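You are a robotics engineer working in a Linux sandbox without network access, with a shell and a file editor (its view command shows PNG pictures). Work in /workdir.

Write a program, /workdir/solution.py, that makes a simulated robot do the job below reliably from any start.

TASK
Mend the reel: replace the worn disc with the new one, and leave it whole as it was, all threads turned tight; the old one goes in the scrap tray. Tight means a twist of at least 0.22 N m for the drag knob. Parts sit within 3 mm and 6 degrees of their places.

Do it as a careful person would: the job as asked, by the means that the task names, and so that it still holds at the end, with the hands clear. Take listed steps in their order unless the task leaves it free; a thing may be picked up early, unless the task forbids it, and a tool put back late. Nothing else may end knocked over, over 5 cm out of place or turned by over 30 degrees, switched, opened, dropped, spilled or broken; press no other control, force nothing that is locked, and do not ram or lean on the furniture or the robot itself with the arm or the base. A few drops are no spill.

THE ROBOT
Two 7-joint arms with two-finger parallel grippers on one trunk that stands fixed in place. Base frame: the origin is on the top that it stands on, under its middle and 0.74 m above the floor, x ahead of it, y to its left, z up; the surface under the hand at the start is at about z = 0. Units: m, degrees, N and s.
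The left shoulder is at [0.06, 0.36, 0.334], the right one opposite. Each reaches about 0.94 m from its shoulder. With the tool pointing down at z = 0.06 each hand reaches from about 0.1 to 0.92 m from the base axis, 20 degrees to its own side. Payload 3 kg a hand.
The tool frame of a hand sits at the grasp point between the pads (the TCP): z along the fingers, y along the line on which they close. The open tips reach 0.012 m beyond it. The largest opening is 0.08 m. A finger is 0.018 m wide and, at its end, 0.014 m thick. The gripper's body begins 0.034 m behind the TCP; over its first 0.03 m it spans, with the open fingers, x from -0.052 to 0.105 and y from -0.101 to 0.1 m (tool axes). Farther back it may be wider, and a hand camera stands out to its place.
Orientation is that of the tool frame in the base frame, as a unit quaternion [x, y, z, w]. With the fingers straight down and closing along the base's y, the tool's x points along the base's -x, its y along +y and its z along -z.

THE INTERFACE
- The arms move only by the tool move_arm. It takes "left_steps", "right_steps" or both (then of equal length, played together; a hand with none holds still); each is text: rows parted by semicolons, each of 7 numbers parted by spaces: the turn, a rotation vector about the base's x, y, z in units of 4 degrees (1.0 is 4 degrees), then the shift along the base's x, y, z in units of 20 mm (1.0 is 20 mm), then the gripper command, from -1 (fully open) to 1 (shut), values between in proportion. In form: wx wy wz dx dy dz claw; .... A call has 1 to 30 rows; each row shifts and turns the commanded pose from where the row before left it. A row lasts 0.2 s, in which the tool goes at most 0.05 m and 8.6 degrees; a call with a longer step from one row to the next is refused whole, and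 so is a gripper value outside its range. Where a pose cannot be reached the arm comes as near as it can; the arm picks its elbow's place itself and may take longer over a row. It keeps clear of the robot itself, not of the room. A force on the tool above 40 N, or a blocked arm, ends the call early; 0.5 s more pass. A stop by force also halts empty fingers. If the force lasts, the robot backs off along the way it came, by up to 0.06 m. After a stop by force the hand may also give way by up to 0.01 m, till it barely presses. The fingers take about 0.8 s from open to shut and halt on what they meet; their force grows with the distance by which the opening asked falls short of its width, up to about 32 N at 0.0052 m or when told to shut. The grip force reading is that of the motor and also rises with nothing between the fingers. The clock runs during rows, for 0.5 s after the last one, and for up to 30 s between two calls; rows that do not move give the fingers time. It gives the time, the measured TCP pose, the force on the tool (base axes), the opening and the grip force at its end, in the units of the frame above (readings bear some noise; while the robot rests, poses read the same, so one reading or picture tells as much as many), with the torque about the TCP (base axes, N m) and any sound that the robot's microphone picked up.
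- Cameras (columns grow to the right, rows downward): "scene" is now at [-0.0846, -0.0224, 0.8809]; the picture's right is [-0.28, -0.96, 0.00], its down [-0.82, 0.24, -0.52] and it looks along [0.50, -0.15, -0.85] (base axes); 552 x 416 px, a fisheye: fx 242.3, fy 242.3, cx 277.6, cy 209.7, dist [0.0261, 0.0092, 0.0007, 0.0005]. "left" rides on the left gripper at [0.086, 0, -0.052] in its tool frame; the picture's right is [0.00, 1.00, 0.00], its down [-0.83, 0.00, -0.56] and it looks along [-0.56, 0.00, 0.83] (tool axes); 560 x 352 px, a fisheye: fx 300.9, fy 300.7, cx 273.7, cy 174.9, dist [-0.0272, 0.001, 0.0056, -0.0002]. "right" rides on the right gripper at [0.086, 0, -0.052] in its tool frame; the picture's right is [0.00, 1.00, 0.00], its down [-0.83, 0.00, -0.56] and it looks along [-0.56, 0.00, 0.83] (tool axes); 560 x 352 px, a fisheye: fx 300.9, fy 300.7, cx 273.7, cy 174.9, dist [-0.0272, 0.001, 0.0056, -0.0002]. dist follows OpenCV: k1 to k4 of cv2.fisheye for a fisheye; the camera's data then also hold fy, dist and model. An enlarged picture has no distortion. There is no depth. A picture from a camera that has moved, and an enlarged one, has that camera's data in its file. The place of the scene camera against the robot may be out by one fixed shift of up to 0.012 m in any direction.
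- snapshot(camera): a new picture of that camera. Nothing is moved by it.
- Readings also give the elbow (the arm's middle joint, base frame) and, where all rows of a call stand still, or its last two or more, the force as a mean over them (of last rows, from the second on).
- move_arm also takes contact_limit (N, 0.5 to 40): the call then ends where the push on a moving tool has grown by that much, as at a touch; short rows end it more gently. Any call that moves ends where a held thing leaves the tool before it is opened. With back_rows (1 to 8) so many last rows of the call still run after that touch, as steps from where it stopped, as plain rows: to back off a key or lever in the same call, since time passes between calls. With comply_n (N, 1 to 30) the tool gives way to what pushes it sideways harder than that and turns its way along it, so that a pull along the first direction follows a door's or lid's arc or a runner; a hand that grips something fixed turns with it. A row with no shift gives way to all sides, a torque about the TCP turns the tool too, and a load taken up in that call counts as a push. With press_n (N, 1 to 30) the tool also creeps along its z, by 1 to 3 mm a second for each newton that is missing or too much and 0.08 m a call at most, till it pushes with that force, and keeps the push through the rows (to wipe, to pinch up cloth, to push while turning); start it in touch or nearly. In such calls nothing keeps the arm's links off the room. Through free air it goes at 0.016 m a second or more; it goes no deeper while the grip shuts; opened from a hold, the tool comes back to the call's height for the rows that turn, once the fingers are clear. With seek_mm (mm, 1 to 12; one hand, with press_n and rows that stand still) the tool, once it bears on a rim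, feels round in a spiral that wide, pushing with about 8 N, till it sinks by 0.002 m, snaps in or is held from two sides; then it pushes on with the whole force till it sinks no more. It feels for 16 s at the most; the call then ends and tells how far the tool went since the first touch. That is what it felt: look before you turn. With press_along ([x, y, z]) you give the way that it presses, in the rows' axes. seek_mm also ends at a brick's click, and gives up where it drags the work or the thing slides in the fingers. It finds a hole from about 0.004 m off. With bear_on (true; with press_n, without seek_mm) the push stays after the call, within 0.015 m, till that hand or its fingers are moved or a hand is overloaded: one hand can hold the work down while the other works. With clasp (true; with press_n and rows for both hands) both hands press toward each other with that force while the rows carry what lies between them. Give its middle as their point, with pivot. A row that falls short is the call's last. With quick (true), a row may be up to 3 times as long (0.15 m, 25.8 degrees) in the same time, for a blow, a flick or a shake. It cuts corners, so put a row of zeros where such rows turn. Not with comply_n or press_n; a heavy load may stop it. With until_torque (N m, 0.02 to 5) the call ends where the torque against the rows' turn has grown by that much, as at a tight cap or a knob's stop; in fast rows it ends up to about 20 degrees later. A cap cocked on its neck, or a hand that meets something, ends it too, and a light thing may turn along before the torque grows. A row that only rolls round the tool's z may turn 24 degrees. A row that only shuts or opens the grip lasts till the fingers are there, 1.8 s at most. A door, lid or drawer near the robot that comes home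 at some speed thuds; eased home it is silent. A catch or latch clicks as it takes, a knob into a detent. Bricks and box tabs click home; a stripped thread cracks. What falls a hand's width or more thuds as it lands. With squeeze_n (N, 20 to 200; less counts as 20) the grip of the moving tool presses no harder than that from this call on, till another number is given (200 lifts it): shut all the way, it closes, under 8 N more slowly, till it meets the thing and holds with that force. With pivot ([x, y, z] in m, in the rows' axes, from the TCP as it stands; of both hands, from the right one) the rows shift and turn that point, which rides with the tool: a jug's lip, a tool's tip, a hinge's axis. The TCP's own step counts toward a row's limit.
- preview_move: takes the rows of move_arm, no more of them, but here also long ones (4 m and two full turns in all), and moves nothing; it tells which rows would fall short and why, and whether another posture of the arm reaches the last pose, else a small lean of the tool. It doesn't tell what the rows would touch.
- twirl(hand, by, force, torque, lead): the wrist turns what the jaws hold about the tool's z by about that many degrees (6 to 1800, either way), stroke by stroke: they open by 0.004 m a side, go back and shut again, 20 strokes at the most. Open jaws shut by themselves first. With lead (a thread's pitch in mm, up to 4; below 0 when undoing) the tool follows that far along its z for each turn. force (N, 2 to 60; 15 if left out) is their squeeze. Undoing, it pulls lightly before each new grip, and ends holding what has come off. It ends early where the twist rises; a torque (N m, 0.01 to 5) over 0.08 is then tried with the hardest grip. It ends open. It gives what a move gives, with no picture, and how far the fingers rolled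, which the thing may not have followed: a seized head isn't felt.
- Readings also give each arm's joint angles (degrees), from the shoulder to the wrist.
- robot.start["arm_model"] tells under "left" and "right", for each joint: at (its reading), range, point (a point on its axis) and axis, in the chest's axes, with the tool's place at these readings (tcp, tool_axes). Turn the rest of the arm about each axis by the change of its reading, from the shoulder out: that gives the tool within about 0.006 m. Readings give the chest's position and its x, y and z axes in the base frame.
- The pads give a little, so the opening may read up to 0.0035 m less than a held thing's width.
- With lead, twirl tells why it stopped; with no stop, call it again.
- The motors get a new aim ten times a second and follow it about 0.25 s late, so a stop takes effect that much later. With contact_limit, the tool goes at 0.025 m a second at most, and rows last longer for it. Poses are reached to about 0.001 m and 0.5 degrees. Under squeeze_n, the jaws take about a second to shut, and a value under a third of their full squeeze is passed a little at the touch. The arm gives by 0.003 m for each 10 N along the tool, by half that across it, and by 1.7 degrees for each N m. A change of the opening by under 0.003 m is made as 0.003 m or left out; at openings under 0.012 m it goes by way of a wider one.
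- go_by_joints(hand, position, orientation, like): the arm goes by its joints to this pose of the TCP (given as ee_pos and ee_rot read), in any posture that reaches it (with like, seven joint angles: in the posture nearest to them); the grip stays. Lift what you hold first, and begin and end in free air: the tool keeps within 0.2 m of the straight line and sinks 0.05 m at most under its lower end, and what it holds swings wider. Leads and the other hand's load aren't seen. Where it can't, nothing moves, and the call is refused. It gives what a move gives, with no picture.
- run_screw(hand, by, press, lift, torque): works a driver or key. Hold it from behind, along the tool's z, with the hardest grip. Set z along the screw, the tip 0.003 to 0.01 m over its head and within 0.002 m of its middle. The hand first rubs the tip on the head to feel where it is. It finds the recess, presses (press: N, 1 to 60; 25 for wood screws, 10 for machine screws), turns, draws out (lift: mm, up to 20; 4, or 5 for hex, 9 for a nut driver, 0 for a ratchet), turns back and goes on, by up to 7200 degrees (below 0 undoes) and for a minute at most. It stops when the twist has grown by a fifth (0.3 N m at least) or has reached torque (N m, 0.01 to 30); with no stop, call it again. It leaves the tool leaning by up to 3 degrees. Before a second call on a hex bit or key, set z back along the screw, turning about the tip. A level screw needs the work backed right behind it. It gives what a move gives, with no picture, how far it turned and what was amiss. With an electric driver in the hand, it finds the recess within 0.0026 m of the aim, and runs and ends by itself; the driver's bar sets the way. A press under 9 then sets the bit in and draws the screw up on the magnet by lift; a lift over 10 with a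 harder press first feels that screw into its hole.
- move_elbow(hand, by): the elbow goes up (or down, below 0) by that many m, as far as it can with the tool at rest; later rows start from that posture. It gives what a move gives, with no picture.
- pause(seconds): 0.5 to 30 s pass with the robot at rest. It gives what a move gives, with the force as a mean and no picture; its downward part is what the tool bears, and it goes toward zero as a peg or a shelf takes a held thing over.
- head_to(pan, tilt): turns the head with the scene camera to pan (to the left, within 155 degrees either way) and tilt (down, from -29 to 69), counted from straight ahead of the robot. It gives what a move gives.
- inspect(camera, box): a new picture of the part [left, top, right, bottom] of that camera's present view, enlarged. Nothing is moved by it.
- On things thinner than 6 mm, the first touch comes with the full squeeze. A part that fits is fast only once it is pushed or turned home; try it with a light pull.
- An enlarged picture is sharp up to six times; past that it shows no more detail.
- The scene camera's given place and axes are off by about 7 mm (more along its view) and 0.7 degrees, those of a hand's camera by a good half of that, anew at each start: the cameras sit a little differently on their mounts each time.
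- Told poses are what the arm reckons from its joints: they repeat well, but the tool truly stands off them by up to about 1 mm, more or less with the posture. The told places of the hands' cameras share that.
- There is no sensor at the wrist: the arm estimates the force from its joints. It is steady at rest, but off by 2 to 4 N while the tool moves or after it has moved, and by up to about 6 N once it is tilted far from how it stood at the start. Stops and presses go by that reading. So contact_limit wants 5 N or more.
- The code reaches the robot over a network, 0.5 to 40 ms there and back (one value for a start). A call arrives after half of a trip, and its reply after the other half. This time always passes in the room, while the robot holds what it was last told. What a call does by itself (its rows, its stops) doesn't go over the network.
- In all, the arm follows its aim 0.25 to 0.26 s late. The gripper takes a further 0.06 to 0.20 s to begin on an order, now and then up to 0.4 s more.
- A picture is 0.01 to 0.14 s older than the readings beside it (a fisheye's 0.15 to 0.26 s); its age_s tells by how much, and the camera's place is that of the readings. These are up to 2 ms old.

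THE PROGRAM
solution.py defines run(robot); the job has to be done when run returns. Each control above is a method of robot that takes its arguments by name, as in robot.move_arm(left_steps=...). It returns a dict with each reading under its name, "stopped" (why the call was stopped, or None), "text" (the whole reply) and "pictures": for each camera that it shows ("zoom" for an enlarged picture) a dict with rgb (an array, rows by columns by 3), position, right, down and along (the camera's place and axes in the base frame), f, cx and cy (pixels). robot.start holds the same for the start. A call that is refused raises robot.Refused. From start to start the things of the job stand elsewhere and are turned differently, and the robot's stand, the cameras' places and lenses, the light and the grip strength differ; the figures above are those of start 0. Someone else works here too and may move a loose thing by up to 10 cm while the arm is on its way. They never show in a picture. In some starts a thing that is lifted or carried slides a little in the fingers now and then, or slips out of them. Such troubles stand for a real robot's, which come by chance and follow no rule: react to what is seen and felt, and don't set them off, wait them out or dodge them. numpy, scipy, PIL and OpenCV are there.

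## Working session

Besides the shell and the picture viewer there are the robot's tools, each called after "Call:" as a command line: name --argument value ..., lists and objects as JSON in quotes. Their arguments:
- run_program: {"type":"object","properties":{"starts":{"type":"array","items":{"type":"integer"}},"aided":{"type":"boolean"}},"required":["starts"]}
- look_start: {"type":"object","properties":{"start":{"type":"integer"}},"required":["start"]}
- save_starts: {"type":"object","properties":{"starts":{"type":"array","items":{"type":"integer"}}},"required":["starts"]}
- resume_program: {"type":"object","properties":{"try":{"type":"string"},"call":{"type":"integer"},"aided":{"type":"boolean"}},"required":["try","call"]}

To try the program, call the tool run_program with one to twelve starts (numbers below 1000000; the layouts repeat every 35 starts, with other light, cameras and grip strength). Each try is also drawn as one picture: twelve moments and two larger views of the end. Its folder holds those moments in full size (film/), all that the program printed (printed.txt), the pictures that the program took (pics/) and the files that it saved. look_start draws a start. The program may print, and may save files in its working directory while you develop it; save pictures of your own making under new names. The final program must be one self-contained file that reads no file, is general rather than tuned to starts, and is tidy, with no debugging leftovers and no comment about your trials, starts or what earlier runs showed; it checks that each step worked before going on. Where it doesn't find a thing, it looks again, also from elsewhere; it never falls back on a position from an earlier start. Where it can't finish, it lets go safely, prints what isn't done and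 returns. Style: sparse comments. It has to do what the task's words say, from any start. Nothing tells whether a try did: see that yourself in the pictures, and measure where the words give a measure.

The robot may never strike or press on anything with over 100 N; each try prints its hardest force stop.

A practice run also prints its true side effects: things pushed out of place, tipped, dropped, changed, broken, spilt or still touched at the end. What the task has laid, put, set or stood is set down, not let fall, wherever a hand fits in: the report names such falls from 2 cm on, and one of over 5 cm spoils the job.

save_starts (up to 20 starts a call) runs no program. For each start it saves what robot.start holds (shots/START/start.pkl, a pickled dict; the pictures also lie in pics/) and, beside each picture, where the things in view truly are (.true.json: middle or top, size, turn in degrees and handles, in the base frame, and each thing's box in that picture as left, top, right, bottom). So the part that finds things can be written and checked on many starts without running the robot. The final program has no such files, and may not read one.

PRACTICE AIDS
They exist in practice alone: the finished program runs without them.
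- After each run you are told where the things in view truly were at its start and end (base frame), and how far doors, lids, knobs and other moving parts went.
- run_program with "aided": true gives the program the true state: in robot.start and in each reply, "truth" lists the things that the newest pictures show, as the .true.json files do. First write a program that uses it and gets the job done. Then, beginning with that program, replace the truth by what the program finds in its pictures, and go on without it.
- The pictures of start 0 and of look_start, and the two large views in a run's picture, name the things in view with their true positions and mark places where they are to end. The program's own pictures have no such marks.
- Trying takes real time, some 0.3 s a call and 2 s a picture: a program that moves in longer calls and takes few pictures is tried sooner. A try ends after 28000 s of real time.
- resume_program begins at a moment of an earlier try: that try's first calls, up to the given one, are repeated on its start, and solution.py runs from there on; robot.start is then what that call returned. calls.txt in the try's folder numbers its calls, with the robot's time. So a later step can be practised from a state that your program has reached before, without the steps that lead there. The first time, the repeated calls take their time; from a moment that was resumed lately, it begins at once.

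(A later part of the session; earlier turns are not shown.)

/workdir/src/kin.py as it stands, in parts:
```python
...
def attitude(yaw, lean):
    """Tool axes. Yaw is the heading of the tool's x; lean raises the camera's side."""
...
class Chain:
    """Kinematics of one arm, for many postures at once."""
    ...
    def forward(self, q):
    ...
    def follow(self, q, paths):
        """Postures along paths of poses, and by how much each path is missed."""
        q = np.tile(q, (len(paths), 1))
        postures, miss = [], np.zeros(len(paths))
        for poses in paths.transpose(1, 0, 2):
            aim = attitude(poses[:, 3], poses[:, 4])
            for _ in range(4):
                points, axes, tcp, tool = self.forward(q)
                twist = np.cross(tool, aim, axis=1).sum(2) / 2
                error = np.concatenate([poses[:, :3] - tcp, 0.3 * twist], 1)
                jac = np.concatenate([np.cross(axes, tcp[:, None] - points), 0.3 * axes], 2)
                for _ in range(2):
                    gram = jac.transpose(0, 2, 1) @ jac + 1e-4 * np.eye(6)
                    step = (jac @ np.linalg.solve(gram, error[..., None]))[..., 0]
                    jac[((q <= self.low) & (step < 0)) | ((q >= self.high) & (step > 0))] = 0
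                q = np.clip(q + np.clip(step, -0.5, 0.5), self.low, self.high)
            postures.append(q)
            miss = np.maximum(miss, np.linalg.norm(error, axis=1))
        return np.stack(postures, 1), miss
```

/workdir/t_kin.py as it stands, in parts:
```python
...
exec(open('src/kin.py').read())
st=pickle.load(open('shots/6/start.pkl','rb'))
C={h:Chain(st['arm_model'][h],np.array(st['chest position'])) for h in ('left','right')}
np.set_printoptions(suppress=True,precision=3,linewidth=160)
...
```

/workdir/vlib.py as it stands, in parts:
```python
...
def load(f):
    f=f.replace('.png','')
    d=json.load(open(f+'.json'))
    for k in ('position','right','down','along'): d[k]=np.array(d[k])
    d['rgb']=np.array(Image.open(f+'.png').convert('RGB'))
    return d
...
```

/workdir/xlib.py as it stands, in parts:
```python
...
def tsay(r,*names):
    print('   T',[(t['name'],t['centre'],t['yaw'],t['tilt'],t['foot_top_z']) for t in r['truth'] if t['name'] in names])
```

View /workdir/tmp/m.png

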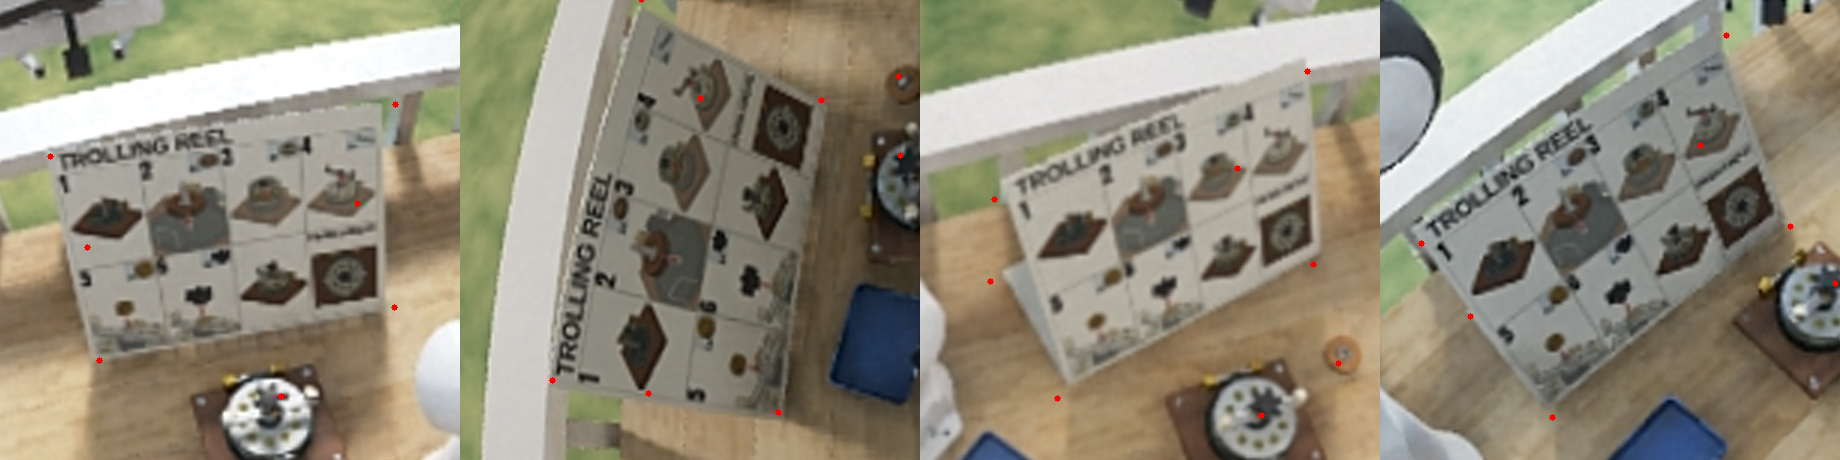

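```bash
cd /workdir; cat >> src/kin.py <<'E'

    def balls(self, q, opening):
        """Spheres (x, y, z, radius) that cover the arm: the links from the shoulder out, then the hand."""
        points, axes, tcp, tool = self.forward(q)
        p, a = np.moveaxis(points, -2, 0), np.moveaxis(axes, -2, 0)
        fore, side = a[4] * self.axis[0, 2], a[5] * self.axis[0, 2]
        links = [(p[1] + s * a[1], 0.065) for s in (-0.065, 0, 0.065)]
        links += [(p[1] + s * (p[2] - p[1]), 0.065) for s in (0.3, 0.55, 0.8)]
        links += [(p[3] + s * a[3], 0.07) for s in (-0.05, 0.05)]
        links += [(p[4] - s * fore + t * side, r) for s, t, r in FOREARM]
        links += [((p[4] + tcp - 0.207 * tool[..., 2]) / 2, 0.06)]
        hand = np.array(HAND + [(x, s * (opening / 2 + y), z, r) for x, y, z, r in FINGER for s in (-1, 1)])
        centres = np.concatenate([np.stack([c for c, _ in links], -2),
                                  tcp[..., None, :] + hand[:, :3] @ np.swapaxes(tool, -1, -2)], -2)
        radii = np.r_[[r for _, r in links], hand[:, 3]]
        return np.concatenate([centres, np.broadcast_to(radii[:, None], centres[..., :1].shape)], -1)


FOREARM = [(0.35, 0, 0.065), (0.28, 0, 0.065), (0.22, 0.01, 0.065), (0.15, 0.06, 0.05), (0.08, 0.08, 0.05),
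           (0, 0.075, 0.06), (0, 0, 0.062)]
HAND = ([(0, 0, z, 0.05) for z in (-0.225, -0.18, -0.14)]
        + [(0, y, -0.13, 0.032) for y in (-0.06, 0.06)]
        + [(0, y, -0.082, 0.031) for y in np.linspace(-0.074, 0.074, 5)]
        + [(0, y, -0.053, 0.021) for y in np.linspace(-0.083, 0.083, 9)]
        + [(0.088, y, -0.06, 0.02) for y in (-0.008, 0.008)] + [(0.055, 0, -0.078, 0.012)]
        + [(-0.04, y, z, 0.016) for y in (-0.007, 0.007) for z in (-0.056, -0.07)])
FINGER = [(0, 0.017, -0.026, 0.012), (0, 0.011, -0.011, 0.011), (0, 0.006, 0.003, 0.0105)]
UPPER_ARM, LINKS = 8, 16


def block(x, y, top, half=(0, 0), yaw=0, radius=0):
    """An obstacle that stands on the bench: a rectangle with rounded corners."""
    return [x, y, top, *half, np.radians(yaw), radius]


def flat_gap(points, blocks):
    x, y, _, half_x, half_y, yaw, radius = np.array(blocks, np.float32).T
    dx, dy = points[..., 0, None] - x, points[..., 1, None] - y
    u = np.abs(dx * np.cos(yaw) + dy * np.sin(yaw)) - half_x
    v = np.abs(dy * np.cos(yaw) - dx * np.sin(yaw)) - half_y
    return np.hypot(np.maximum(u, 0), np.maximum(v, 0)) - radius


def gap_to_blocks(balls, blocks):
    balls = balls.astype(np.float32)
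    over = np.maximum(balls[..., 2, None] - np.array(blocks, np.float32)[:, 2], 0)
    return (np.hypot(np.maximum(flat_gap(balls, blocks), 0), over).min(-1) - balls[..., 3]).min(-1)


def gap_between(balls, others):
    a, b = balls[..., :, None, :].astype(np.float32), others[..., None, :, :].astype(np.float32)
    return (np.linalg.norm(a[..., :3] - b[..., :3], axis=-1) - a[..., 3] - b[..., 3]).min((-1, -2))
E
cat > t_self.py <<'E'
exec(open('t_kin.py').read().split("if __name__")[0])
LAY=json.load(open('layouts.json')); o=json.load(open('runs/007_start6/out.json'))
def walk(h,q,pts):
    P=np.concatenate([np.linspace(a,b,16) for a,b in zip(pts,pts[1:])]); return C[h].follow(q,P[None])[0][0,-1]
qr=walk('right',C['right'].at,[(*st['right_ee_pos'],180,0),(0.25,-0.6,0.45,180,0)])
ql=np.radians([44.1, 0.1, 22.5, 140.1, 0.0, 40.0, -23.3]); ql2=walk('left',ql,[(0.25,-0.08,0.2,90,0),(0.3,0,0.4,90,0),(0.4,0.45,0.45,180,0)])
qr2=np.radians([31.4, -17.4, 24.7, 158.1, 12.3, 38.5, -44.9])
print(np.degrees(qr),np.degrees(ql2))
post=[block(0,0,1,radius=0.03),block(0,0,0.05,radius=0.05)]
base=lambda y:[block(0.06,y,0.33,radius=0.06),block(0.02,y,0.14,(0.04,0),radius=0.075)]
rows=[]
for h,q,other in (('left',ql,C['right'].balls(qr,0.08)),('right',qr2,C['left'].balls(ql2,0.08))):
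    paths=[];T=[]
    for hh,k,s,t,y,txt in o:
        if hh!=h: continue
        p=LAY[s][k][:2]; y+=180
        if h=='left': pts=[(0.25,-0.08,0.2,90,0),(0.25,-0.03 if k=='tray' else -0.1,0.2,y,t),(*p,0.2,y,t),(*p,0.02 if k=='tray' else 0.015,y,t)]
        else: pts=[(0.28,-0.05,0.2,270,0),((0.25,0.05,0.2,y,t) if k=='tray' else (0.3,-0.1,0.2,y,t)),(*p,0.2 if k=='tray' else 0.15,y,t),(*p,0.02 if k=='tray' else 0.015,y,t)]
        paths.append(np.concatenate([np.linspace(a,b,12) for a,b in zip(pts,pts[1:])])); T.append(txt)
    t=time.time(); Q,miss=C[h].follow(q,np.array(paths)); B=C[h].balls(Q,0.04); print(time.time()-t)
    sy=0.36 if h=='left' else -0.36
    gp=gap_to_blocks(B,post).min(1)
    go=np.minimum(gap_to_blocks(B,base(-sy)),gap_between(B,other)).min(1)
    gs=np.minimum(gap_to_blocks(B[:,:,11:],base(sy)),gap_between(B[:,:,13:],B[:,:,:6])).min(1); print(time.time()-t)
    for i,txt in enumerate(T): rows.append((0 if 'every' in txt else 1 if 'body' in txt else 2 if 'other arm' in txt else 3,miss[i],gp[i],go[i],gs[i]))
R=np.array(rows); ok=R[:,0]==0
print('ok percentiles',np.percentile(R[ok,1:],[0,2,5,10,25,90,98,100],axis=0))
g=R[:,2:].min(1)
for lo,hi in zip([-1,-.04,-.03,-.02,-.01,0,.01,.02,.03,.05],[-.04,-.03,-.02,-.01,0,.01,.02,.03,.05,1]):
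    m=(g>=lo)&(g<hi)&(R[:,1]<0.003); print(lo,[(R[m,0]==k).sum() for k in range(4)],[(int((m&ok&(R[:,2:].argmin(1)==k)).sum()),int((m&(R[:,2:].argmin(1)==k)).sum())) for k in range(3)])
m=R[:,1]>=0.003;print('miss',[(R[m,0]==k).sum() for k in range(4)])
E
python3 t_self.py | sed 's/np.int64//g'
```

```text
[-13.262 -53.037 -25.336 140.901 -19.994  89.368 -28.927] [  1.455 -38.826 -12.144 136.46   -7.657  81.797  -6.969]
0.18310761451721191
1.6638915538787842
0.16172122955322266
1.1153807640075684
ok percentiles [[ 0.    -0.06  -0.031 -0.023]
 [ 0.    -0.06  -0.004  0.021]
 [ 0.    -0.056 -0.002  0.038]
 [ 0.    -0.05   0.016  0.052]
 [ 0.    -0.006  0.075  0.084]
 [ 0.     0.078  0.246  0.249]
 [ 0.033  0.078  0.254  0.249]
 [ 0.308  0.078  0.254  0.249]]
-1 [(36), (63), (99), (0)] [(36, 161), (0, 36), (0, 1)]
-0.04 [(3), (5), (7), (0)] [(3, 8), (0, 6), (0, 1)]
-0.03 [(5), (2), (4), (0)] [(5, 8), (0, 3), (0, 0)]
-0.02 [(9), (5), (5), (0)] [(9, 15), (0, 4), (0, 0)]
-0.01 [(29), (3), (5), (0)] [(18, 20), (11, 17), (0, 0)]
0 [(16), (3), (1), (0)] [(13, 13), (2, 6), (1, 1)]
0.01 [(12), (3), (0), (0)] [(10, 11), (2, 4), (0, 0)]
0.02 [(27), (0), (0), (0)] [(26, 26), (1, 1), (0, 0)]
0.03 [(39), (0), (0), (0)] [(36, 36), (2, 2), (1, 1)]
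0.05 [(40), (0), (0), (0)] [(35, 35), (0, 0), (5, 5)]
miss [(13), (71), (8), (159)]
```

```bash
cd /workdir; python3 - <<'E'
s=open('src/kin.py').read()
a=s.index('    def balls(self'); 
s=s[:a]+'''    def balls(self, q, hand):
        """Spheres (x, y, z, radius) that cover the arm: the links from the shoulder out, then the hand."""
        points, axes, tcp, tool = self.forward(q)
        p, a = np.moveaxis(points, -2, 0), np.moveaxis(axes, -2, 0)
        fore, side = a[4] * self.axis[0, 2], a[5] * self.axis[0, 2]
        links = [(p[1] + s * a[1], 0.065) for s in (-0.065, 0, 0.065)]
        links += [(p[1] + s * (p[2] - p[1]), 0.065) for s in (0.3, 0.55, 0.8)]
        links += [(p[3] + s * a[3], 0.07) for s in (-0.05, 0.05)]
        links += [(p[4] - s * fore + t * side, r) for s, t, r in FOREARM]
        links += [((p[4] + tcp - 0.207 * tool[..., 2]) / 2, 0.06)]
        links = np.stack([np.concatenate([c, np.full_like(c[..., :1], r)], -1) for c, r in links], -2)
        return np.concatenate([links, carried(hand, tcp, tool)], -2).astype(np.float32)


def hand_balls(opening):
    return np.array(HAND + [(x, s * (opening / 2 + y), z, r) for x, y, z, r in FINGER for s in (-1, 1)])


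def carried(balls, tcp, tool):
    centres = tcp[..., None, :] + balls[:, :3] @ np.swapaxes(tool, -1, -2)
    return np.concatenate([centres, np.broadcast_to(balls[:, 3:], centres[..., :1].shape)], -1).astype(np.float32)


def block(x, y, top, half=(0, 0), yaw=0, radius=0):
    """An obstacle that stands on the bench: a rectangle with rounded corners."""
    return [x, y, top, *half, np.radians(yaw), radius]


def flat_gap(points, obstacle):
    x, y, _, half_x, half_y, yaw, radius = np.float32(obstacle)
    dx, dy = points[..., 0] - x, points[..., 1] - y
    u = np.maximum(np.abs(dx * np.cos(yaw) + dy * np.sin(yaw)) - half_x, 0)
    v = np.maximum(np.abs(dy * np.cos(yaw) - dx * np.sin(yaw)) - half_y, 0)
    return np.sqrt(u * u + v * v) - radius


def gap_to_blocks(balls, blocks):
    square = np.ones_like(balls[..., 0])
    for b in blocks:
        square = np.minimum(square, np.maximum(flat_gap(balls, b), 0) ** 2 + np.maximum(balls[..., 2] - b[2], 0) ** 2)
    return (np.sqrt(square) - balls[..., 3]).min(-1)


def gap_between(balls, others):
    a, b = balls[..., :3], np.swapaxes(others[..., :3], -1, -2)
    square = (a * a).sum(-1, keepdims=True) + (b * b).sum(-2, keepdims=True) - 2 * a @ b
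    return (np.sqrt(np.abs(square)) - balls[..., 3:] - others[..., None, :, 3]).min((-1, -2))


def legs(path, count):
    """Each leg of the paths cut into count steps."""
    steps = np.linspace(path[..., :-1, :], path[..., 1:, :], count + 1, axis=-2)[..., 1:, :]
    return steps.reshape(path.shape[:-2] + (-1, 5))


def local(place, x, y=0.0):
    """A point given in the frame of a place (x, y, yaw)."""
    c, s = np.cos(np.radians(place[2])), np.sin(np.radians(place[2]))
    return np.array([place[0] + c * x - s * y, place[1] + s * x + c * y])


def raised(pose, height):
    return np.asarray(pose, float) + [0, 0, height, 0, 0]


def wrap(angle, period=360):
    return (angle + period / 2) % period - period / 2
'''
open('src/kin.py','w').write(s)
E
cat > src/head.py <<'E'
"""Replace the worn drag disc of the reel: strip the spindle, swap the discs, build the reel up again.

A pose is (x, y, z, yaw, lean) and a place on the bench is (x, y, yaw), in metres and degrees.
"""
from collections import namedtuple

import cv2
import numpy as np
from scipy import ndimage
from scipy.optimize import least_squares, minimize
from scipy.spatial.transform import Rotation

# seat: height of its foot on the reel; grip: TCP above its foot; width: opening that holds it
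Part = namedtuple("Part", "name seat height radius grip width lean")
KNOB = Part("drag knob", 0.098, 0.023, 0.022, 0.0205, 0.040, 0)
COLLAR = Part("brass collar", 0.087, 0.011, 0.0105, 0.014, 0.0203, 0)
CRANK = Part("crank", 0.078, 0.026, 0.0125, 0.0138, 0.0243, 0)
SPOOL = Part("spool", 0.038, 0.040, 0.051, 0.0395, 0.0321, 0)
WORN = Part("worn disc", 0.028, 0.010, 0.027, 0.0165, 0.053, 35)
NEW = WORN._replace(name="new disc")
CRANK_ARM = 0.05
SPINDLE_TIP = 0.107
PITCH = 0.001
TRAY_HALF, TRAY_RIM, TRAY_FLOOR = (0.065, 0.05), 0.022, 0.004
LEAFLET_HALF, LEAFLET_DEPTH, LEAFLET_RUN, LEAFLET_TOP = 0.21, 0.193, 0.137, 0.265

FOREARM = [(0.35, 0, 0.065), (0.28, 0, 0.065), (0.22, 0.01, 0.065), (0.15, 0.06, 0.05), (0.08, 0.08, 0.05),
           (0, 0.075, 0.06), (0, 0, 0.062)]
HAND = ([(0, 0, z, 0.05) for z in (-0.225, -0.18, -0.14)]
        + [(0, y, -0.13, 0.032) for y in (-0.06, 0.06)]
        + [(0, y, -0.082, 0.031) for y in np.linspace(-0.074, 0.074, 5)]
        + [(0, y, -0.053, 0.021) for y in np.linspace(-0.083, 0.083, 9)]
        + [(0.088, y, -0.06, 0.02) for y in (-0.008, 0.008)] + [(0.055, 0, -0.078, 0.012)]
        + [(-0.04, y, z, 0.016) for y in (-0.007, 0.007) for z in (-0.056, -0.07)])
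FINGER = [(0, 0.017, -0.026, 0.012), (0, 0.011, -0.011, 0.011), (0, 0.006, 0.003, 0.0105)]
UPPER_ARM, WRIST, LINKS = 6, 13, 16
SHOULDER = {"left": (0.06, 0.36), "right": (0.06, -0.36)}
REST = {"left": (0.40, 0.30, 0.44), "right": (0.28, -0.58, 0.44)}


class Trouble(Exception):
    pass


class Dropped(Trouble):
    pass


class OutOfReach(Trouble):
    pass
E
cat > src/arm.py <<'E'
class Arm:
    def __init__(self, robot, name, readings):
        self.robot, self.name, self.readings = robot, name, readings
        self.chain = Chain(robot.start["arm_model"][name], np.array(readings["chest position"]))
        self.claw = -1.0
        self.held = None
        x, y = SHOULDER[name]
        self.foot = [block(x, y, 0.33, radius=0.06), block(x - 0.04, y, 0.14, (0.04, 0), radius=0.075)]

    def read(self, key):
        return np.array(self.readings[f"{self.name}_{key}"], float)

    @property
    def joints(self):
        return np.radians(self.read("joint angles"))

    @property
    def tool(self):
        return Rotation.from_quat(self.read("ee_rot")).as_matrix()

    @property
    def pose(self):
        x = self.tool[:, 0]
        return np.r_[self.read("ee_pos"), np.degrees([np.arctan2(x[1], x[0]), np.arcsin(x[2])])]

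    def steps(self, poses):
        poses = np.array(poses)
        tools = np.concatenate([[self.tool], attitude(poses[:, 3], poses[:, 4])])
        turns = Rotation.from_matrix(tools[1:] @ tools[:-1].transpose(0, 2, 1)).as_rotvec(degrees=True)
        return np.c_[turns, np.diff([self.read("ee_pos"), *poses[:, :3]], axis=0)]

    def rows(self, steps):
        rows = np.c_[np.array(steps) / [4, 4, 4, 0.02, 0.02, 0.02], np.full(len(steps), self.claw)]
        return {f"{self.name}_steps": "; ".join(" ".join(f"{v:.4f}" for v in row) for row in rows)}

    def play(self, steps, **options):
        """Runs the steps (turn in degrees, shift in metres); tells whether all of them ran."""
        for i in range(0, len(steps), 30):
            self.readings.update(self.robot.move_arm(**self.rows(steps[i:i + 30]), **options))
            if self.readings["stopped"] or "out of reach" in self.readings["text"]:
                return False
        return True

    def can_follow(self, path):
        try:
            return "short" not in self.robot.preview_move(**self.rows(self.steps(legs(path, 3))))["text"]
        except self.robot.Refused:
            return False

    def follow(self, path, step=0.03, **options):
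        poses = []
        for a, b in zip(path, path[1:]):
            length, turn = np.linalg.norm(b[:3] - a[:3]), np.linalg.norm(b[3:] - a[3:])
            poses += [*np.linspace(a, b, int(max(length / step, turn / 7.5)) + 2)[1:], b]
        return self.play(self.steps(poses), **options)

    def move(self, pose, step=0.02, **options):
        here, pose = self.pose, np.array(pose, float)
        pose[3] = here[3] + wrap(pose[3] - here[3])
        return self.follow([here, pose], step, **options)

    def lower(self, pose, step=0.004, limit=8):
        """Goes down in stages, each of which mends the error that the last one left."""
        for height in (0.006, 0.003, 0):
            if height == 0 or self.pose[2] > pose[2] + height + 0.002:
                if not self.move(raised(pose, height), step, contact_limit=limit):
                    return False
        return True

    def open(self, width):
        self.claw = 1 - 2 * min(width, 0.08) / 0.08
        self.play(np.zeros((2, 6)))
        self.held = None

    def shut(self, squeeze=30):
        self.claw = 1.0
        self.play(np.zeros((3, 6)), squeeze_n=squeeze)

    def grips(self, part):
        return abs(self.read("opening") - part.width) < 0.003
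E
cat > src/plan.py <<'E'
class Bench:
    """What stands where, and clear ways between it."""

    def __init__(self, arms):
        self.arms = arms
        self.reel = self.leaflet = self.tray = self.bare = None
        self.stack = [WORN, SPOOL, CRANK, COLLAR, KNOB]
        self.loose = {}
        self.mast = [block(0, 0, 1, radius=0.03), block(0, 0, 0.05, radius=0.05)]

    def blocks(self, without=()):
        found = [footprint(part, place) for part, place in self.loose.items() if part not in without]
        if "reel" not in without:
            x, y, yaw = self.reel
            found += [block(x, y, 0.02, (0.075, 0.085), yaw), block(x, y, 0.033, radius=0.057),
                      block(x, y, SPINDLE_TIP, radius=0.005),
                      block(*local(self.reel, -0.057), 0.062, (0, 0.016), yaw, 0.003),
                      block(*local(self.reel, 0.066), 0.056, (0.009, 0.04), yaw)]
            found += [block(x, y, p.seat + p.height, radius=p.radius + CRANK_ARM * (p is CRANK)) for p in self.stack]
        if self.leaflet is not None:
            for share in np.arange(10) / 10:
                front = LEAFLET_RUN * share
                found.append(block(*local(self.leaflet, (front + LEAFLET_DEPTH) / 2), LEAFLET_TOP * (share + 0.1),
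                                   ((LEAFLET_DEPTH - front) / 2, LEAFLET_HALF + 0.005), self.leaflet[2]))
        if self.tray is not None:
            a, b = np.array(TRAY_HALF) - 0.002
            for s in (-1, 1):
                found.append(block(*local(self.tray, s * a), TRAY_RIM, (0, b), self.tray[2], 0.002))
                found.append(block(*local(self.tray, 0, s * b), TRAY_RIM, (a, 0), self.tray[2], 0.002))
        return found

    def gaps(self, arm, postures, hand, blocks):
        """Clearances of the arm from the things around, and from the robot itself."""
        other = next(a for a in self.arms if a is not arm)
        balls = arm.chain.balls(postures, hand)
        links = balls[..., UPPER_ARM:LINKS, :]
        room = np.minimum(gap_to_blocks(links, self.blocks()), (links[..., 2] - links[..., 3]).min(-1)) - 0.01
        room = np.minimum(room, gap_to_blocks(balls[..., LINKS:, :], blocks))
        own = np.min([gap_to_blocks(balls, self.mast + other.foot),
                      gap_between(balls, other.chain.balls(other.joints, hand_balls(0.08))),
                      gap_to_blocks(balls[..., WRIST - 2:, :], arm.foot) - 0.02,
                      gap_between(balls[..., WRIST:, :], balls[..., :UPPER_ARM, :]) - 0.02], 0)
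        return room, own

    def rank(self, arm, goals, costs, hand, without):
        """The goals that the arm can take up, best first; each goal is a row of poses."""
        here, blocks = arm.pose, self.blocks(without)
        solid = self.mast + [b for a in self.arms for b in a.foot]
        goals, costs = np.array(goals, float), np.zeros(len(goals)) + costs
        poses = legs(np.concatenate([goals[:, :1], goals], 1), 1)
        balls = carried(hand, poses[..., :3], attitude(poses[..., 3], poses[..., 4]))
        room, own = gap_to_blocks(balls, blocks).min(1), gap_to_blocks(balls, solid).min(1)
        first = costs + crowding(room, own)
        keep = [i for i in np.argsort(first) if room[i] > 0 and own[i] > 0][:150]
        if not keep:
            return []
        goals, costs = np.repeat(goals[keep], 2, 0), np.repeat(costs[keep], 2)
        turn = (goals[:, 0, 3] - here[3]) % 360 - np.tile([0, 360], len(keep))
        goals[..., 3] += (here[3] + turn - goals[:, 0, 3])[:, None]
        paths = np.array([[here, [0.3, SHOULDER[arm.name][1] / -6, 0.2, *g[0, 3:]], *g] for g in goals])
        postures, miss = arm.chain.follow(arm.joints, legs(paths, 8))
        postures, miss = postures[:, 15:], miss[:, 15:].max(1)
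        room, own = (g.min(1) for g in self.gaps(arm, postures, hand, blocks))
        slack = np.minimum(postures - arm.chain.low, arm.chain.high - postures).min((1, 2))
        stretch = postures[..., 3].min(1)
        costs += crowding(room, own) + np.abs(turn) / 1500 + np.exp(-slack / 0.12) + np.exp((0.6 - stretch) / 0.15)
        return [goals[i] for i in np.argsort(costs) if miss[i] < 0.002 and room[i] > 0 and own[i] > -0.015]

    def ways(self, arm, goal, hand):
        """Clear ways to a pose, best first."""
        here = arm.pose
        floor = max(here[2], goal[2])
        stops = [here[:2], goal[:2]] + [(x, y) for x in (0.2, 0.3) for y in (-0.25, -0.1, 0.05)]
        paths = []
        for z in [floor] + [z for z in (0.11, 0.18, 0.25, 0.36) if z > floor + 0.02]:
            up, over = np.r_[here[:2], z, here[3:]], np.r_[goal[:2], z, goal[3:]]
            paths.append([here, up, up, over, over, goal])
            paths += [[here, up, np.r_[xy, z, here[3:]], np.r_[xy, z, goal[3:]], over, goal] for xy in stops]
        paths = np.array(paths)
        postures, miss = arm.chain.follow(arm.joints, np.concatenate([paths[:, :1], legs(paths, 12)], 1))
        room, own = self.gaps(arm, postures, hand, self.blocks())
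        needed = np.minimum(0.012, np.minimum(room[:, 0], room[:, -1]) - 0.002)
        level = room[:, 12:-12].min(1)
        moves = np.diff(paths, axis=1)
        costs = np.linalg.norm(moves[..., :3], axis=-1).sum(1) + 0.02 * moves.any(-1).sum(1)
        costs += crowding(level - 0.01, own.min(1))
        clear = (miss.max(1) < 0.005) & (room.min(1) > needed) & (level > 0.004) & (own.min(1) > -0.025)
        return [paths[i][np.r_[True, moves[i].any(-1)]] for i in np.argsort(costs) if clear[i]]

    def plan(self, arm, goals, opening, costs=0, without=()):
        hand = loaded = hand_balls(opening)
        if arm.held:
            loaded = np.r_[hand, load_balls(arm.held, arm.pose[4])]
        for goal in self.rank(arm, goals, costs, hand, without)[:12]:
            for way in self.ways(arm, goal[0], loaded)[:4]:
                if arm.can_follow(np.r_[way, goal[1:]]):
                    return way, goal
        raise OutOfReach(f"the {arm.name} arm finds no clear way")

    def reach(self, arm, goals, opening, costs=0, without=()):
        """Takes the arm to the first pose of the best goal, and gives that goal."""
        for _ in range(3):
            way, goal = self.plan(arm, goals, opening, costs, without)
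            arrived = arm.follow(way)
            if arm.held and not arm.grips(arm.held):
                raise Dropped(f"the {arm.held.name} left the fingers")
            if arrived and np.linalg.norm(arm.pose[:3] - goal[0, :3]) < 0.005:
                return goal
        raise Trouble(f"the {arm.name} arm was stopped on its way")

    def free_spots(self, part):
        """Places on the bare bench where a part can be set down, and a cost for each."""
        spots = self.bare[np.linalg.norm(self.bare - self.reel[:2], axis=1) < 0.45]
        others = self.blocks([part]) + self.mast + [b for a in self.arms for b in a.foot]
        others.append(block(*self.tray[:2], TRAY_RIM, TRAY_HALF, self.tray[2], 0.01))
        others += [block(*self.loose[d][:2], 0, radius=0.05) for d in (NEW, WORN) if d in self.loose and d is not part]
        places = np.array([[x, y, yaw] for x, y in spots for yaw in np.arange(0, 360, 30) + self.reel[2]])
        ends = np.stack([local(places.T, s * CRANK_ARM * (part is CRANK)).T for s in (-1, 0, 1)], 1)
        gap = np.min([flat_gap(ends, b).min(1) for b in others], 0) - part.radius
        costs = 2 * np.linalg.norm(places[:, :2] - self.reel[:2], axis=1) + np.exp(-gap / 0.015)
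        keep = [i for i in np.argsort(costs) if gap[i] > 0.018]
        return places[keep], costs[keep]


def crowding(room, own):
    return np.exp(-room / 0.012) + np.exp(-own / 0.015)


def footprint(part, place):
    return block(*place[:2], part.height, (CRANK_ARM * (part is CRANK), 0), place[2], part.radius)


def load_balls(part, lean):
    """Spheres round the foot of a held part, in tool axes."""
    angles = np.arange(12) * np.pi / 6
    rim = (part.radius - 0.008) * np.c_[np.cos(angles), np.sin(angles)]
    inner = np.c_[np.linspace(-1, 1, 7), np.zeros(7)] * (CRANK_ARM if part is CRANK else part.radius / 2)
    flat = np.r_[rim, rim / 2, inner]
    return np.c_[np.c_[flat, np.full(len(flat), 0.008 - part.grip)] @ attitude(0, lean), np.full(len(flat), 0.012)]
E
sed -i 's/        postures, miss = \[\], np.zeros(len(paths))/        postures, misses = [], []/; s/            miss = np.maximum(miss, np.linalg.norm(error, axis=1))/            misses.append(np.linalg.norm(error, axis=1))/; s/        return np.stack(postures, 1), miss$/        return np.stack(postures, 1), np.stack(misses, 1)/; s/by how much each path is missed/by how much each pose is missed/' src/kin.py
cat > dev.py <<'E'
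import time as _time
class Log:
    def __init__(s,robot):
        s.r=robot; s.start=robot.start; s.Refused=robot.Refused; s.f=open('log.txt','w'); s.n=0; s.last=robot.start; s.T={}; s.seen={}
        if 'arm_model' not in s.start: s.start['arm_model']=ARM_MODEL
        s.note_truth(robot.start)
    def note(s,*a):
        s.f.write('>> '+' '.join(str(np.round(x,4).tolist()) if isinstance(x,(np.ndarray,float,np.floating)) else str(x) for x in a)+'\n'); s.f.flush()
    def note_truth(s,r):
        out=[]
        for t in r.get('truth') or []:
            s.T[t['name']]=t; d=f"{t['name']} {t.get('centre',t.get('top'))} y{t['yaw']} t{t.get('tilt')}"
            if s.seen.get(t['name'])!=d: out.append(d); s.seen[t['name']]=d
        if out: s.f.write('      TRUTH '+'; '.join(out)+'\n')
    def __getattr__(s,name):
        fn=getattr(s.r,name)
        def call(**k):
            s.n+=1
            try: r=fn(**k)
            except s.Refused as e:
                s.f.write(f'#{s.n} {name} {str(k)[:200]} REFUSED {e}\n'); s.f.flush(); raise
            h=k.get('hand') or ('right' if 'right_steps' in k else 'left')
            kk=' '.join(f'{b.count(";")+1}r' if a.endswith('_steps') else f'{a}={b}' for a,b in k.items())
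            if h+'_ee_pos' in r:
                s.last=r; M=Rotation.from_quat(r[h+'_ee_rot']).as_matrix()
                e=np.degrees([np.arctan2(M[1,0],M[0,0]),np.arcsin(M[2,0]),np.arcsin(M[2,1])])
                extra=[l for l in r['text'].split('\n') if not l.startswith(('time_s','left_','right_','chest','head pan')) and 'joints allow' not in l]
                s.f.write(f"#{s.n} {name[:5]} {h[0]} {kk} t{r['time_s']} {r[h+'_ee_pos']} [{e[0]:.1f} {e[1]:.1f} {e[2]:.1f}] F{r[h+'_ft_force']} Tz{r[h+'_ft_torque'][2]} o{r[h+'_opening']} g{r[h+'_gripper_force']} {' | '.join(extra)[:260]}\n".replace(', ',' '))
            else:
                s.f.write(f"#{s.n} {name} {kk} {r['text'][:200] if name=='preview_move' else ''}\n")
            s.note_truth(r)
            for c,p in (r.get('pictures') or {}).items():
                import pickle
                pickle.dump(dict(pic={**p,'rgb':cv2.imencode('.png',p['rgb'])[1]},truth=r.get('truth'),camera=k.get('camera'),tag=getattr(Log,'tag',''),last={a:b for a,b in s.last.items() if a.startswith(('left_','right_'))}),open(f'p{s.n:04d}.pkl','wb'))
            s.f.flush()
            return r
        return call
E
python3 - <<'E'
import pickle
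st=pickle.load(open('shots/6/start.pkl','rb'))
open('dev.py','a').write('ARM_MODEL='+repr(st['arm_model'])+'\n')
E
cat > aided.py <<'E'
NAMES={KNOB:'drag knob',COLLAR:'brass collar',CRANK:'reel crank',SPOOL:'line spool',WORN:'worn disc',NEW:'new disc'}
AHEAD=0.004
def grasp(part,xy,foot,yaw,lean=None):
    lean=part.lean if lean is None else lean
    return np.r_[local([*xy[:2],yaw],-AHEAD*(lean>0)),foot+part.grip,yaw,lean]
class Job:
    def __init__(s,robot):
        s.robot=robot; rd=dict(robot.start)
        s.left,s.right=Arm(robot,'left',rd),Arm(robot,'right',rd)
        s.bench=Bench([s.left,s.right]); s.note=robot.note
    def pic(s,cam,box,tag):
        Log.tag=tag
        return s.robot.inspect(camera=cam,box=box) if box else s.robot.snapshot(camera=cam)
    def true(s,name):
        t=s.robot.T[name]; return np.array([*t.get('centre',t.get('top'))[:2],t['yaw']])
    def rest(s,arm):
        if np.linalg.norm(arm.pose[:3]-REST[arm.name])>0.02:
            s.bench.reach(arm,[[[*REST[arm.name],y,0]] for y in (150,180,210)],0.08)
    def survey(s):
        B=s.bench
        s.left.readings.update(s.robot.head_to(pan=-15,tilt=69))
        s.pic('scene',None,'scene'); s.pic('scene',[153,85,403,335],'overview0')
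        B.reel=s.true('line spool')+[0,0,90]; l=s.true('leaflet')+[0,0,90]; B.leaflet=np.r_[local(l,-0.0965),l[2]]
        B.tray=s.true('scrap'); B.loose[NEW]=s.true('new disc')
        B.bare=np.array([(x,y) for x in np.arange(0.04,0.55,0.02) for y in np.arange(-0.4,0.36,0.02)])
        s.rest(s.right)
        r=s.pic('scene',[153,85,403,335],'overview')
        s.pic('scene',[223,155,333,265],'reel')
    def inhand(s,arm,part,tag):
        s.pic(arm.name,[154,112,394,352],tag+' '+part.name)
        t=s.robot.T[NAMES[part]]; p=arm.pose; d=np.array(t['centre'])-p[:3]
        s.note('inhand',tag,part.name,np.round(local([0,0,-p[3]],*d[:2])*1000,1),'foot',round((t['foot_top_z'][0]-p[2]+part.grip)*1000,1),'tilt',t['tilt'],'yaw',round(wrap(t['yaw']-p[3])))
    def hold(s,arm,part):
        arm.shut()
        if not arm.grips(part): raise Trouble('no grip '+part.name)
        arm.held=part
    def unscrew(s):
        L,B=s.left,s.bench; x,y,a=B.reel; z=KNOB.seat+KNOB.grip
        k=s.true('drag knob')[2]
        L.open(0.056)
        g=B.reach(L,[[[x,y,0.16,w+180,0],[x,y,0.16,w,0],[x,y,z,w,0],[x,y,z,w+180,0]] for w in k+np.arange(0,360,60)],0.056,without=['reel'])
        w=g[1,3]
        for dw,zz in ((180,0.16),(90,0.19),(0,0.15)):
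            L.move([x,y,zz,w+dw,0]); s.pic('left',[144,40,404,300],'calib')
        L.lower(g[2])
        for i in range(20):
            L.shut(25)
            if not L.grips(KNOB): raise Trouble('knob grip')
            L.play([[0,0,20,0,0,PITCH/18]]*9)
            z0=L.pose[2]
            L.play([[0,0,0,0,0,0.0014]]*2+[[0]*6])
            if L.pose[2]>z0+0.0016: break
            L.play([[0,0,0,0,0,-0.0028]]); L.open(0.054)
            d=np.r_[x,y,z+(i+1)*PITCH/2]-L.pose[:3]; turn=-((L.pose[3]-w)%360)
            L.play([[0,0,turn/9,*(d/9)]]*9)
        s.note('strokes',i+1)
        L.held=KNOB; s.inhand(L,KNOB,'gripped')
        L.move([x,y,SPINDLE_TIP+0.02+KNOB.grip,L.pose[3],0],0.004,contact_limit=12); B.stack.pop()
    def yaws(s,part):
        a=s.bench.reel[2]
        if part is CRANK: return s.crank+np.array([0,180]),0
        if part.lean: 
            d=np.array([0,-10,10,-20,20]); return np.r_[a+90+d,a-90+d],np.tile(abs(d)/30,2)
        return a+np.arange(0,360,30),0
    def over_reel(s,part):
        B=s.bench; yaws,costs=s.yaws(part)
        return B.reach(s.left,[[grasp(part,B.reel,SPINDLE_TIP+0.022,w),grasp(part,B.reel,part.seat,w)] for w in yaws],part.width+0.008,costs,['reel'])
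    def take_off(s,part):
        L,B=s.left,s.bench
        L.open(part.width+(0.007 if part.lean else 0.012))
        g=s.over_reel(part)
        s.pic('left',[144,60,404,320],'stack '+part.name)
        s.note('lower',L.lower(g[1]))
        s.hold(L,part); s.inhand(L,part,'gripped')
        s.note('lift',L.move(g[0],0.005,contact_limit=15)); B.stack.pop()
    def set_down(s,arm,part,goal):
        arm.move(raised(goal,0.01),contact_limit=8)
        s.inhand(arm,part,'carried')
        arm.move(raised(goal,-0.004),0.001,contact_limit=5)
        s.note('down',part.name,(arm.pose[2]-goal[2])*1000)
        arm.open(part.width+0.008); arm.move(raised(arm.pose,0.06),0.01)
    def park(s,arm,part,lean=None):
        B=s.bench; s.inhand(arm,part,'lifted')
        places,costs=B.free_spots(part)
        d=np.linalg.norm(places[:,:2]-SHOULDER['left'],axis=1); k=(d>0.36)&(d<0.76)
        if part.lean: k&=np.linalg.norm(places[:,:2]-SHOULDER['right'],axis=1)>0.25
        places,costs=places[k][:3000],costs[k][:3000]
        g=B.reach(arm,[[grasp(part,p,0.06,p[2],lean),grasp(part,p,0,p[2],lean)] for p in places],part.width+0.016,costs)
        s.set_down(arm,part,g[1]); B.loose[part]=g[1][[0,1,3]]
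        s.pic(arm.name,[134,35,414,315],'table '+part.name)
    def pick(s,arm,part):
        B=s.bench; arm.open(part.width+0.014)
        for _ in range(4):
            p=B.loose[part]
            yaws=p[2]+np.arange(0,360,180 if part is CRANK else 60 if part is KNOB else 15)
            g=B.reach(arm,[[grasp(part,p,0.06,w),grasp(part,p,0,w)] for w in yaws],part.width+0.014,without=[part])
            s.pic(arm.name,[134,35,414,315],'table '+part.name)
            B.loose[part]=s.true(NAMES[part])
            if np.linalg.norm(B.loose[part][:2]-p[:2])>0.005: s.note('MOVED',p,B.loose[part]); continue
            w=g[1,3]+(wrap(B.loose[part][2]-g[1,3],180 if part is CRANK else 60) if part in (CRANK,KNOB) else 0)
            s.note('lower',arm.lower(grasp(part,B.loose[part],0,w)))
            arm.shut()
            if arm.grips(part): break
            arm.open(part.width+0.014); arm.move(g[0]); s.pic(arm.name,None,'lost '+part.name); B.loose[part]=s.true(NAMES[part])
        else: raise Trouble('pick')
        arm.held=part; del B.loose[part]; s.inhand(arm,part,'gripped')
        arm.move(raised(arm.pose,0.06),0.01); s.inhand(arm,part,'lifted')
    def fit(s,part):
        L,B=s.left,s.bench
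        g=s.over_reel(part); s.inhand(L,part,'carried')
        L.lower(raised(g[1],SPINDLE_TIP+0.003-part.seat))
        for _ in range(3):
            L.move(raised(g[1],-0.004),0.002,contact_limit=8)
            s.note('fit',part.name,(L.pose[:3]-g[1,:3])*1000)
            if L.pose[2]<g[1,2]+0.002: break
        else: s.inhand(L,part,'jam'); raise Trouble('jam')
        s.inhand(L,part,'seated')
        L.open(part.width+0.007); L.move(g[0],0.01); B.stack.append(part)
        s.pic('left',[144,60,404,320],'stack '+part.name)
    def scrap(s,arm):
        B=s.bench
        for _ in range(2):
            spots=[(local(B.tray,u,v),np.hypot(u,v)) for u in (-0.015,0,0.015) for v in (-0.008,0,0.008)]
            g=B.reach(arm,[[grasp(WORN,p,0.06,w),grasp(WORN,p,TRAY_FLOOR,w)] for p,_ in spots for w in range(0,360,10)],WORN.width+0.007,np.repeat([c*5 for _,c in spots],36))
            s.pic(arm.name,None,'tray'); t=s.true('scrap'); moved=np.linalg.norm(t[:2]-B.tray[:2])>0.003; B.tray=t
            if not moved: break
        s.set_down(arm,WORN,g[1]); s.pic(arm.name,None,'in tray')
    def run(s):
        L,R,B=s.left,s.right,s.bench
        s.survey(); s.crank=s.true('reel crank')[2]
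        s.unscrew(); s.park(L,KNOB)
        for part in (COLLAR,CRANK,SPOOL): s.take_off(part); s.park(L,part)
        s.note('STAGE worn'); s.take_off(WORN); s.inhand(L,WORN,'lifted')
        try: s.scrap(L)
        except OutOfReach:
            s.note('RELAY worn'); s.park(L,WORN); s.rest(L); s.pick(R,WORN); s.scrap(R); s.rest(R)
        try: s.pick(L,NEW)
        except OutOfReach:
            s.note('RELAY new'); s.rest(L); s.pick(R,NEW); s.park(R,NEW); s.rest(R); s.pick(L,NEW)
        s.fit(NEW)
        for part in (SPOOL,CRANK,COLLAR): s.pick(L,part); s.fit(part)
        s.pick(L,KNOB)
        x,y,a=B.reel; z=KNOB.seat+KNOB.grip
        g=B.reach(L,[[[x,y,0.15,w+180,0],[x,y,z,w+180,0],[x,y,z,w,0]] for w in np.arange(0,360,30)],0.056,without=['reel'])
        s.inhand(L,KNOB,'carried')
        L.lower(raised(g[1],0.012))
        s.note('STAGE screw')
def run(robot):
    R=Log(robot)
    try: Job(R).run()
    except Trouble as e: print('TROUBLE',R.n,e); R.note('TROUBLE',e)
E
cat src/head.py src/kin.py src/arm.py src/plan.py dev.py aided.py > solution.py
cat > fake.py <<'E'
# kinematic stand-in for the robot, to test the planning offline
import pickle, json, sys, time, os, numpy as np
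from scipy.spatial.transform import Rotation
sys.path.insert(0,'/workdir')
import solution as S
class Fake:
    class Refused(Exception): pass
    def __init__(s,n):
        s.start=pickle.load(open(f'/workdir/shots/{n}/start.pkl','rb')); T={}
        for c in ['scene','left','right']:
            for o in json.load(open(f'/workdir/shots/{n}/pics/000_{c}.true.json'))['things']: T.setdefault(o['name'],o)
        s.start['truth']=list(T.values()); s.st={k:v for k,v in s.start.items() if k not in('pictures','truth')}; s.st['text']=''
        s.C={h:S.Chain(s.start['arm_model'][h],np.array(s.start['chest position'])) for h in ('left','right')}
    def sim(s,k):
        h='left' if 'left_steps' in k else 'right'
        rows=np.array([[float(v) for v in r.split()] for r in k[h+'_steps'].split(';')])
        p=np.array(s.st[h+'_ee_pos']); R=Rotation.from_quat(s.st[h+'_ee_rot']); P=[]
        for r in rows:
            n=int(max(np.linalg.norm(r[:3])/3,np.linalg.norm(r[3:6])/2))+1
            for i in range(n):
                p=p+r[3:6]*0.02/n; R=Rotation.from_rotvec(r[:3]*4/n,degrees=True)*R; x=R.as_matrix()[:,0]
                P.append([*p,np.degrees(np.arctan2(x[1],x[0])),np.degrees(np.arcsin(x[2]))])
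        Q,m=s.C[h].follow(np.radians(s.st[h+'_joint angles']),np.array(P)[None])
        return h,p,R,Q[0,-1],m.max(),rows
    def move_arm(s,**k):
        h,p,R,q,m,rows=s.sim(k)
        assert len(rows)<=30 and np.linalg.norm(rows[:,3:6],axis=1).max()<2.5
        s.st.update({h+'_ee_pos':p.round(4).tolist(),h+'_ee_rot':R.as_quat().tolist(),h+'_joint angles':np.degrees(q).tolist()}); s.st['time_s']+=0.2*len(rows)+0.5
        return dict(s.st)
    def preview_move(s,**k):
        r=s.sim(k); assert len(r[5])<=30
        return {'text':'every row is in reach' if r[4]<0.003 else 'short'}
    def head_to(s,**k): return dict(s.st)
    def inspect(s,**k): return {'text':''}
    snapshot=inspect
if __name__=='__main__':
    os.chdir('/workdir/tmp')
    S.Arm.grips=lambda s,p:True
    S.Job.inhand=lambda *a:None
    t0=S.Job.true
    S.Job.true=lambda s,n: next((v for p,v in s.bench.loose.items() if S.NAMES[p]==n),None) if any(S.NAMES[p]==n for p in s.bench.loose) else t0(s,n)
    for n in sys.argv[1:]:
        t=time.time(); F=Fake(n); S.run(F); print(n,round(time.time()-t),round(F.st['time_s']),[l.strip() for l in open('log.txt') if 'RELAY' in l or 'TROUBLE' in l],flush=True)
E
export OMP_NUM_THREADS=1; (python3 fake.py 0 1 2 3 4 5 6 7 8 9 & python3 fake.py 10 11 12 13 14 15 16 17 18 19; wait) 2>&1 | tail -40
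```

```text
10 5 319 ['#100 move_ l 24r t172.8000>> RELAY new']
TROUBLE 150 the left arm finds no clear way
0 6 277 ['>> TROUBLE the left arm finds no clear way']
11 5 326 []
1 5 291 []
12 5 312 []
2 5 302 []
TROUBLE 119 the left arm finds no clear way
3 3 209 ['>> TROUBLE the left arm finds no clear way']
TROUBLE 8 the left arm finds no clear way
4 0 4 ['>> TROUBLE the left arm finds no clear way']
13 5 303 []
14 5 301 []
5 5 312 []
TROUBLE 81 the left arm finds no clear way
15 2 127 ['>> TROUBLE the left arm finds no clear way']
6 5 350 []
16 5 317 []
TROUBLE 97 the left arm finds no clear way
7 3 133 ['>> TROUBLE the left arm finds no clear way']
TROUBLE 138 the left arm finds no clear way
8 4 238 ['>> TROUBLE the left arm finds no clear way']
17 5 333 []
TROUBLE 118 the left arm finds no clear way
9 4 204 ['>> TROUBLE the left arm finds no clear way']
TROUBLE 99 the right arm finds no clear way
18 4 173 ['#104 move_ l 2r contact_limit=8 t175.50000000000003 [0.3047 -0.416 0.0195] [-132.0 35.0 0.0] F[0.0 0.0 0>> TROUBLE the right arm finds no clear way', '>> TROUBLE the left arm finds no clear way']
TROUBLE 93 the left arm finds no clear way
19 3 157 ['>> TROUBLE the left arm finds no clear way']
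```

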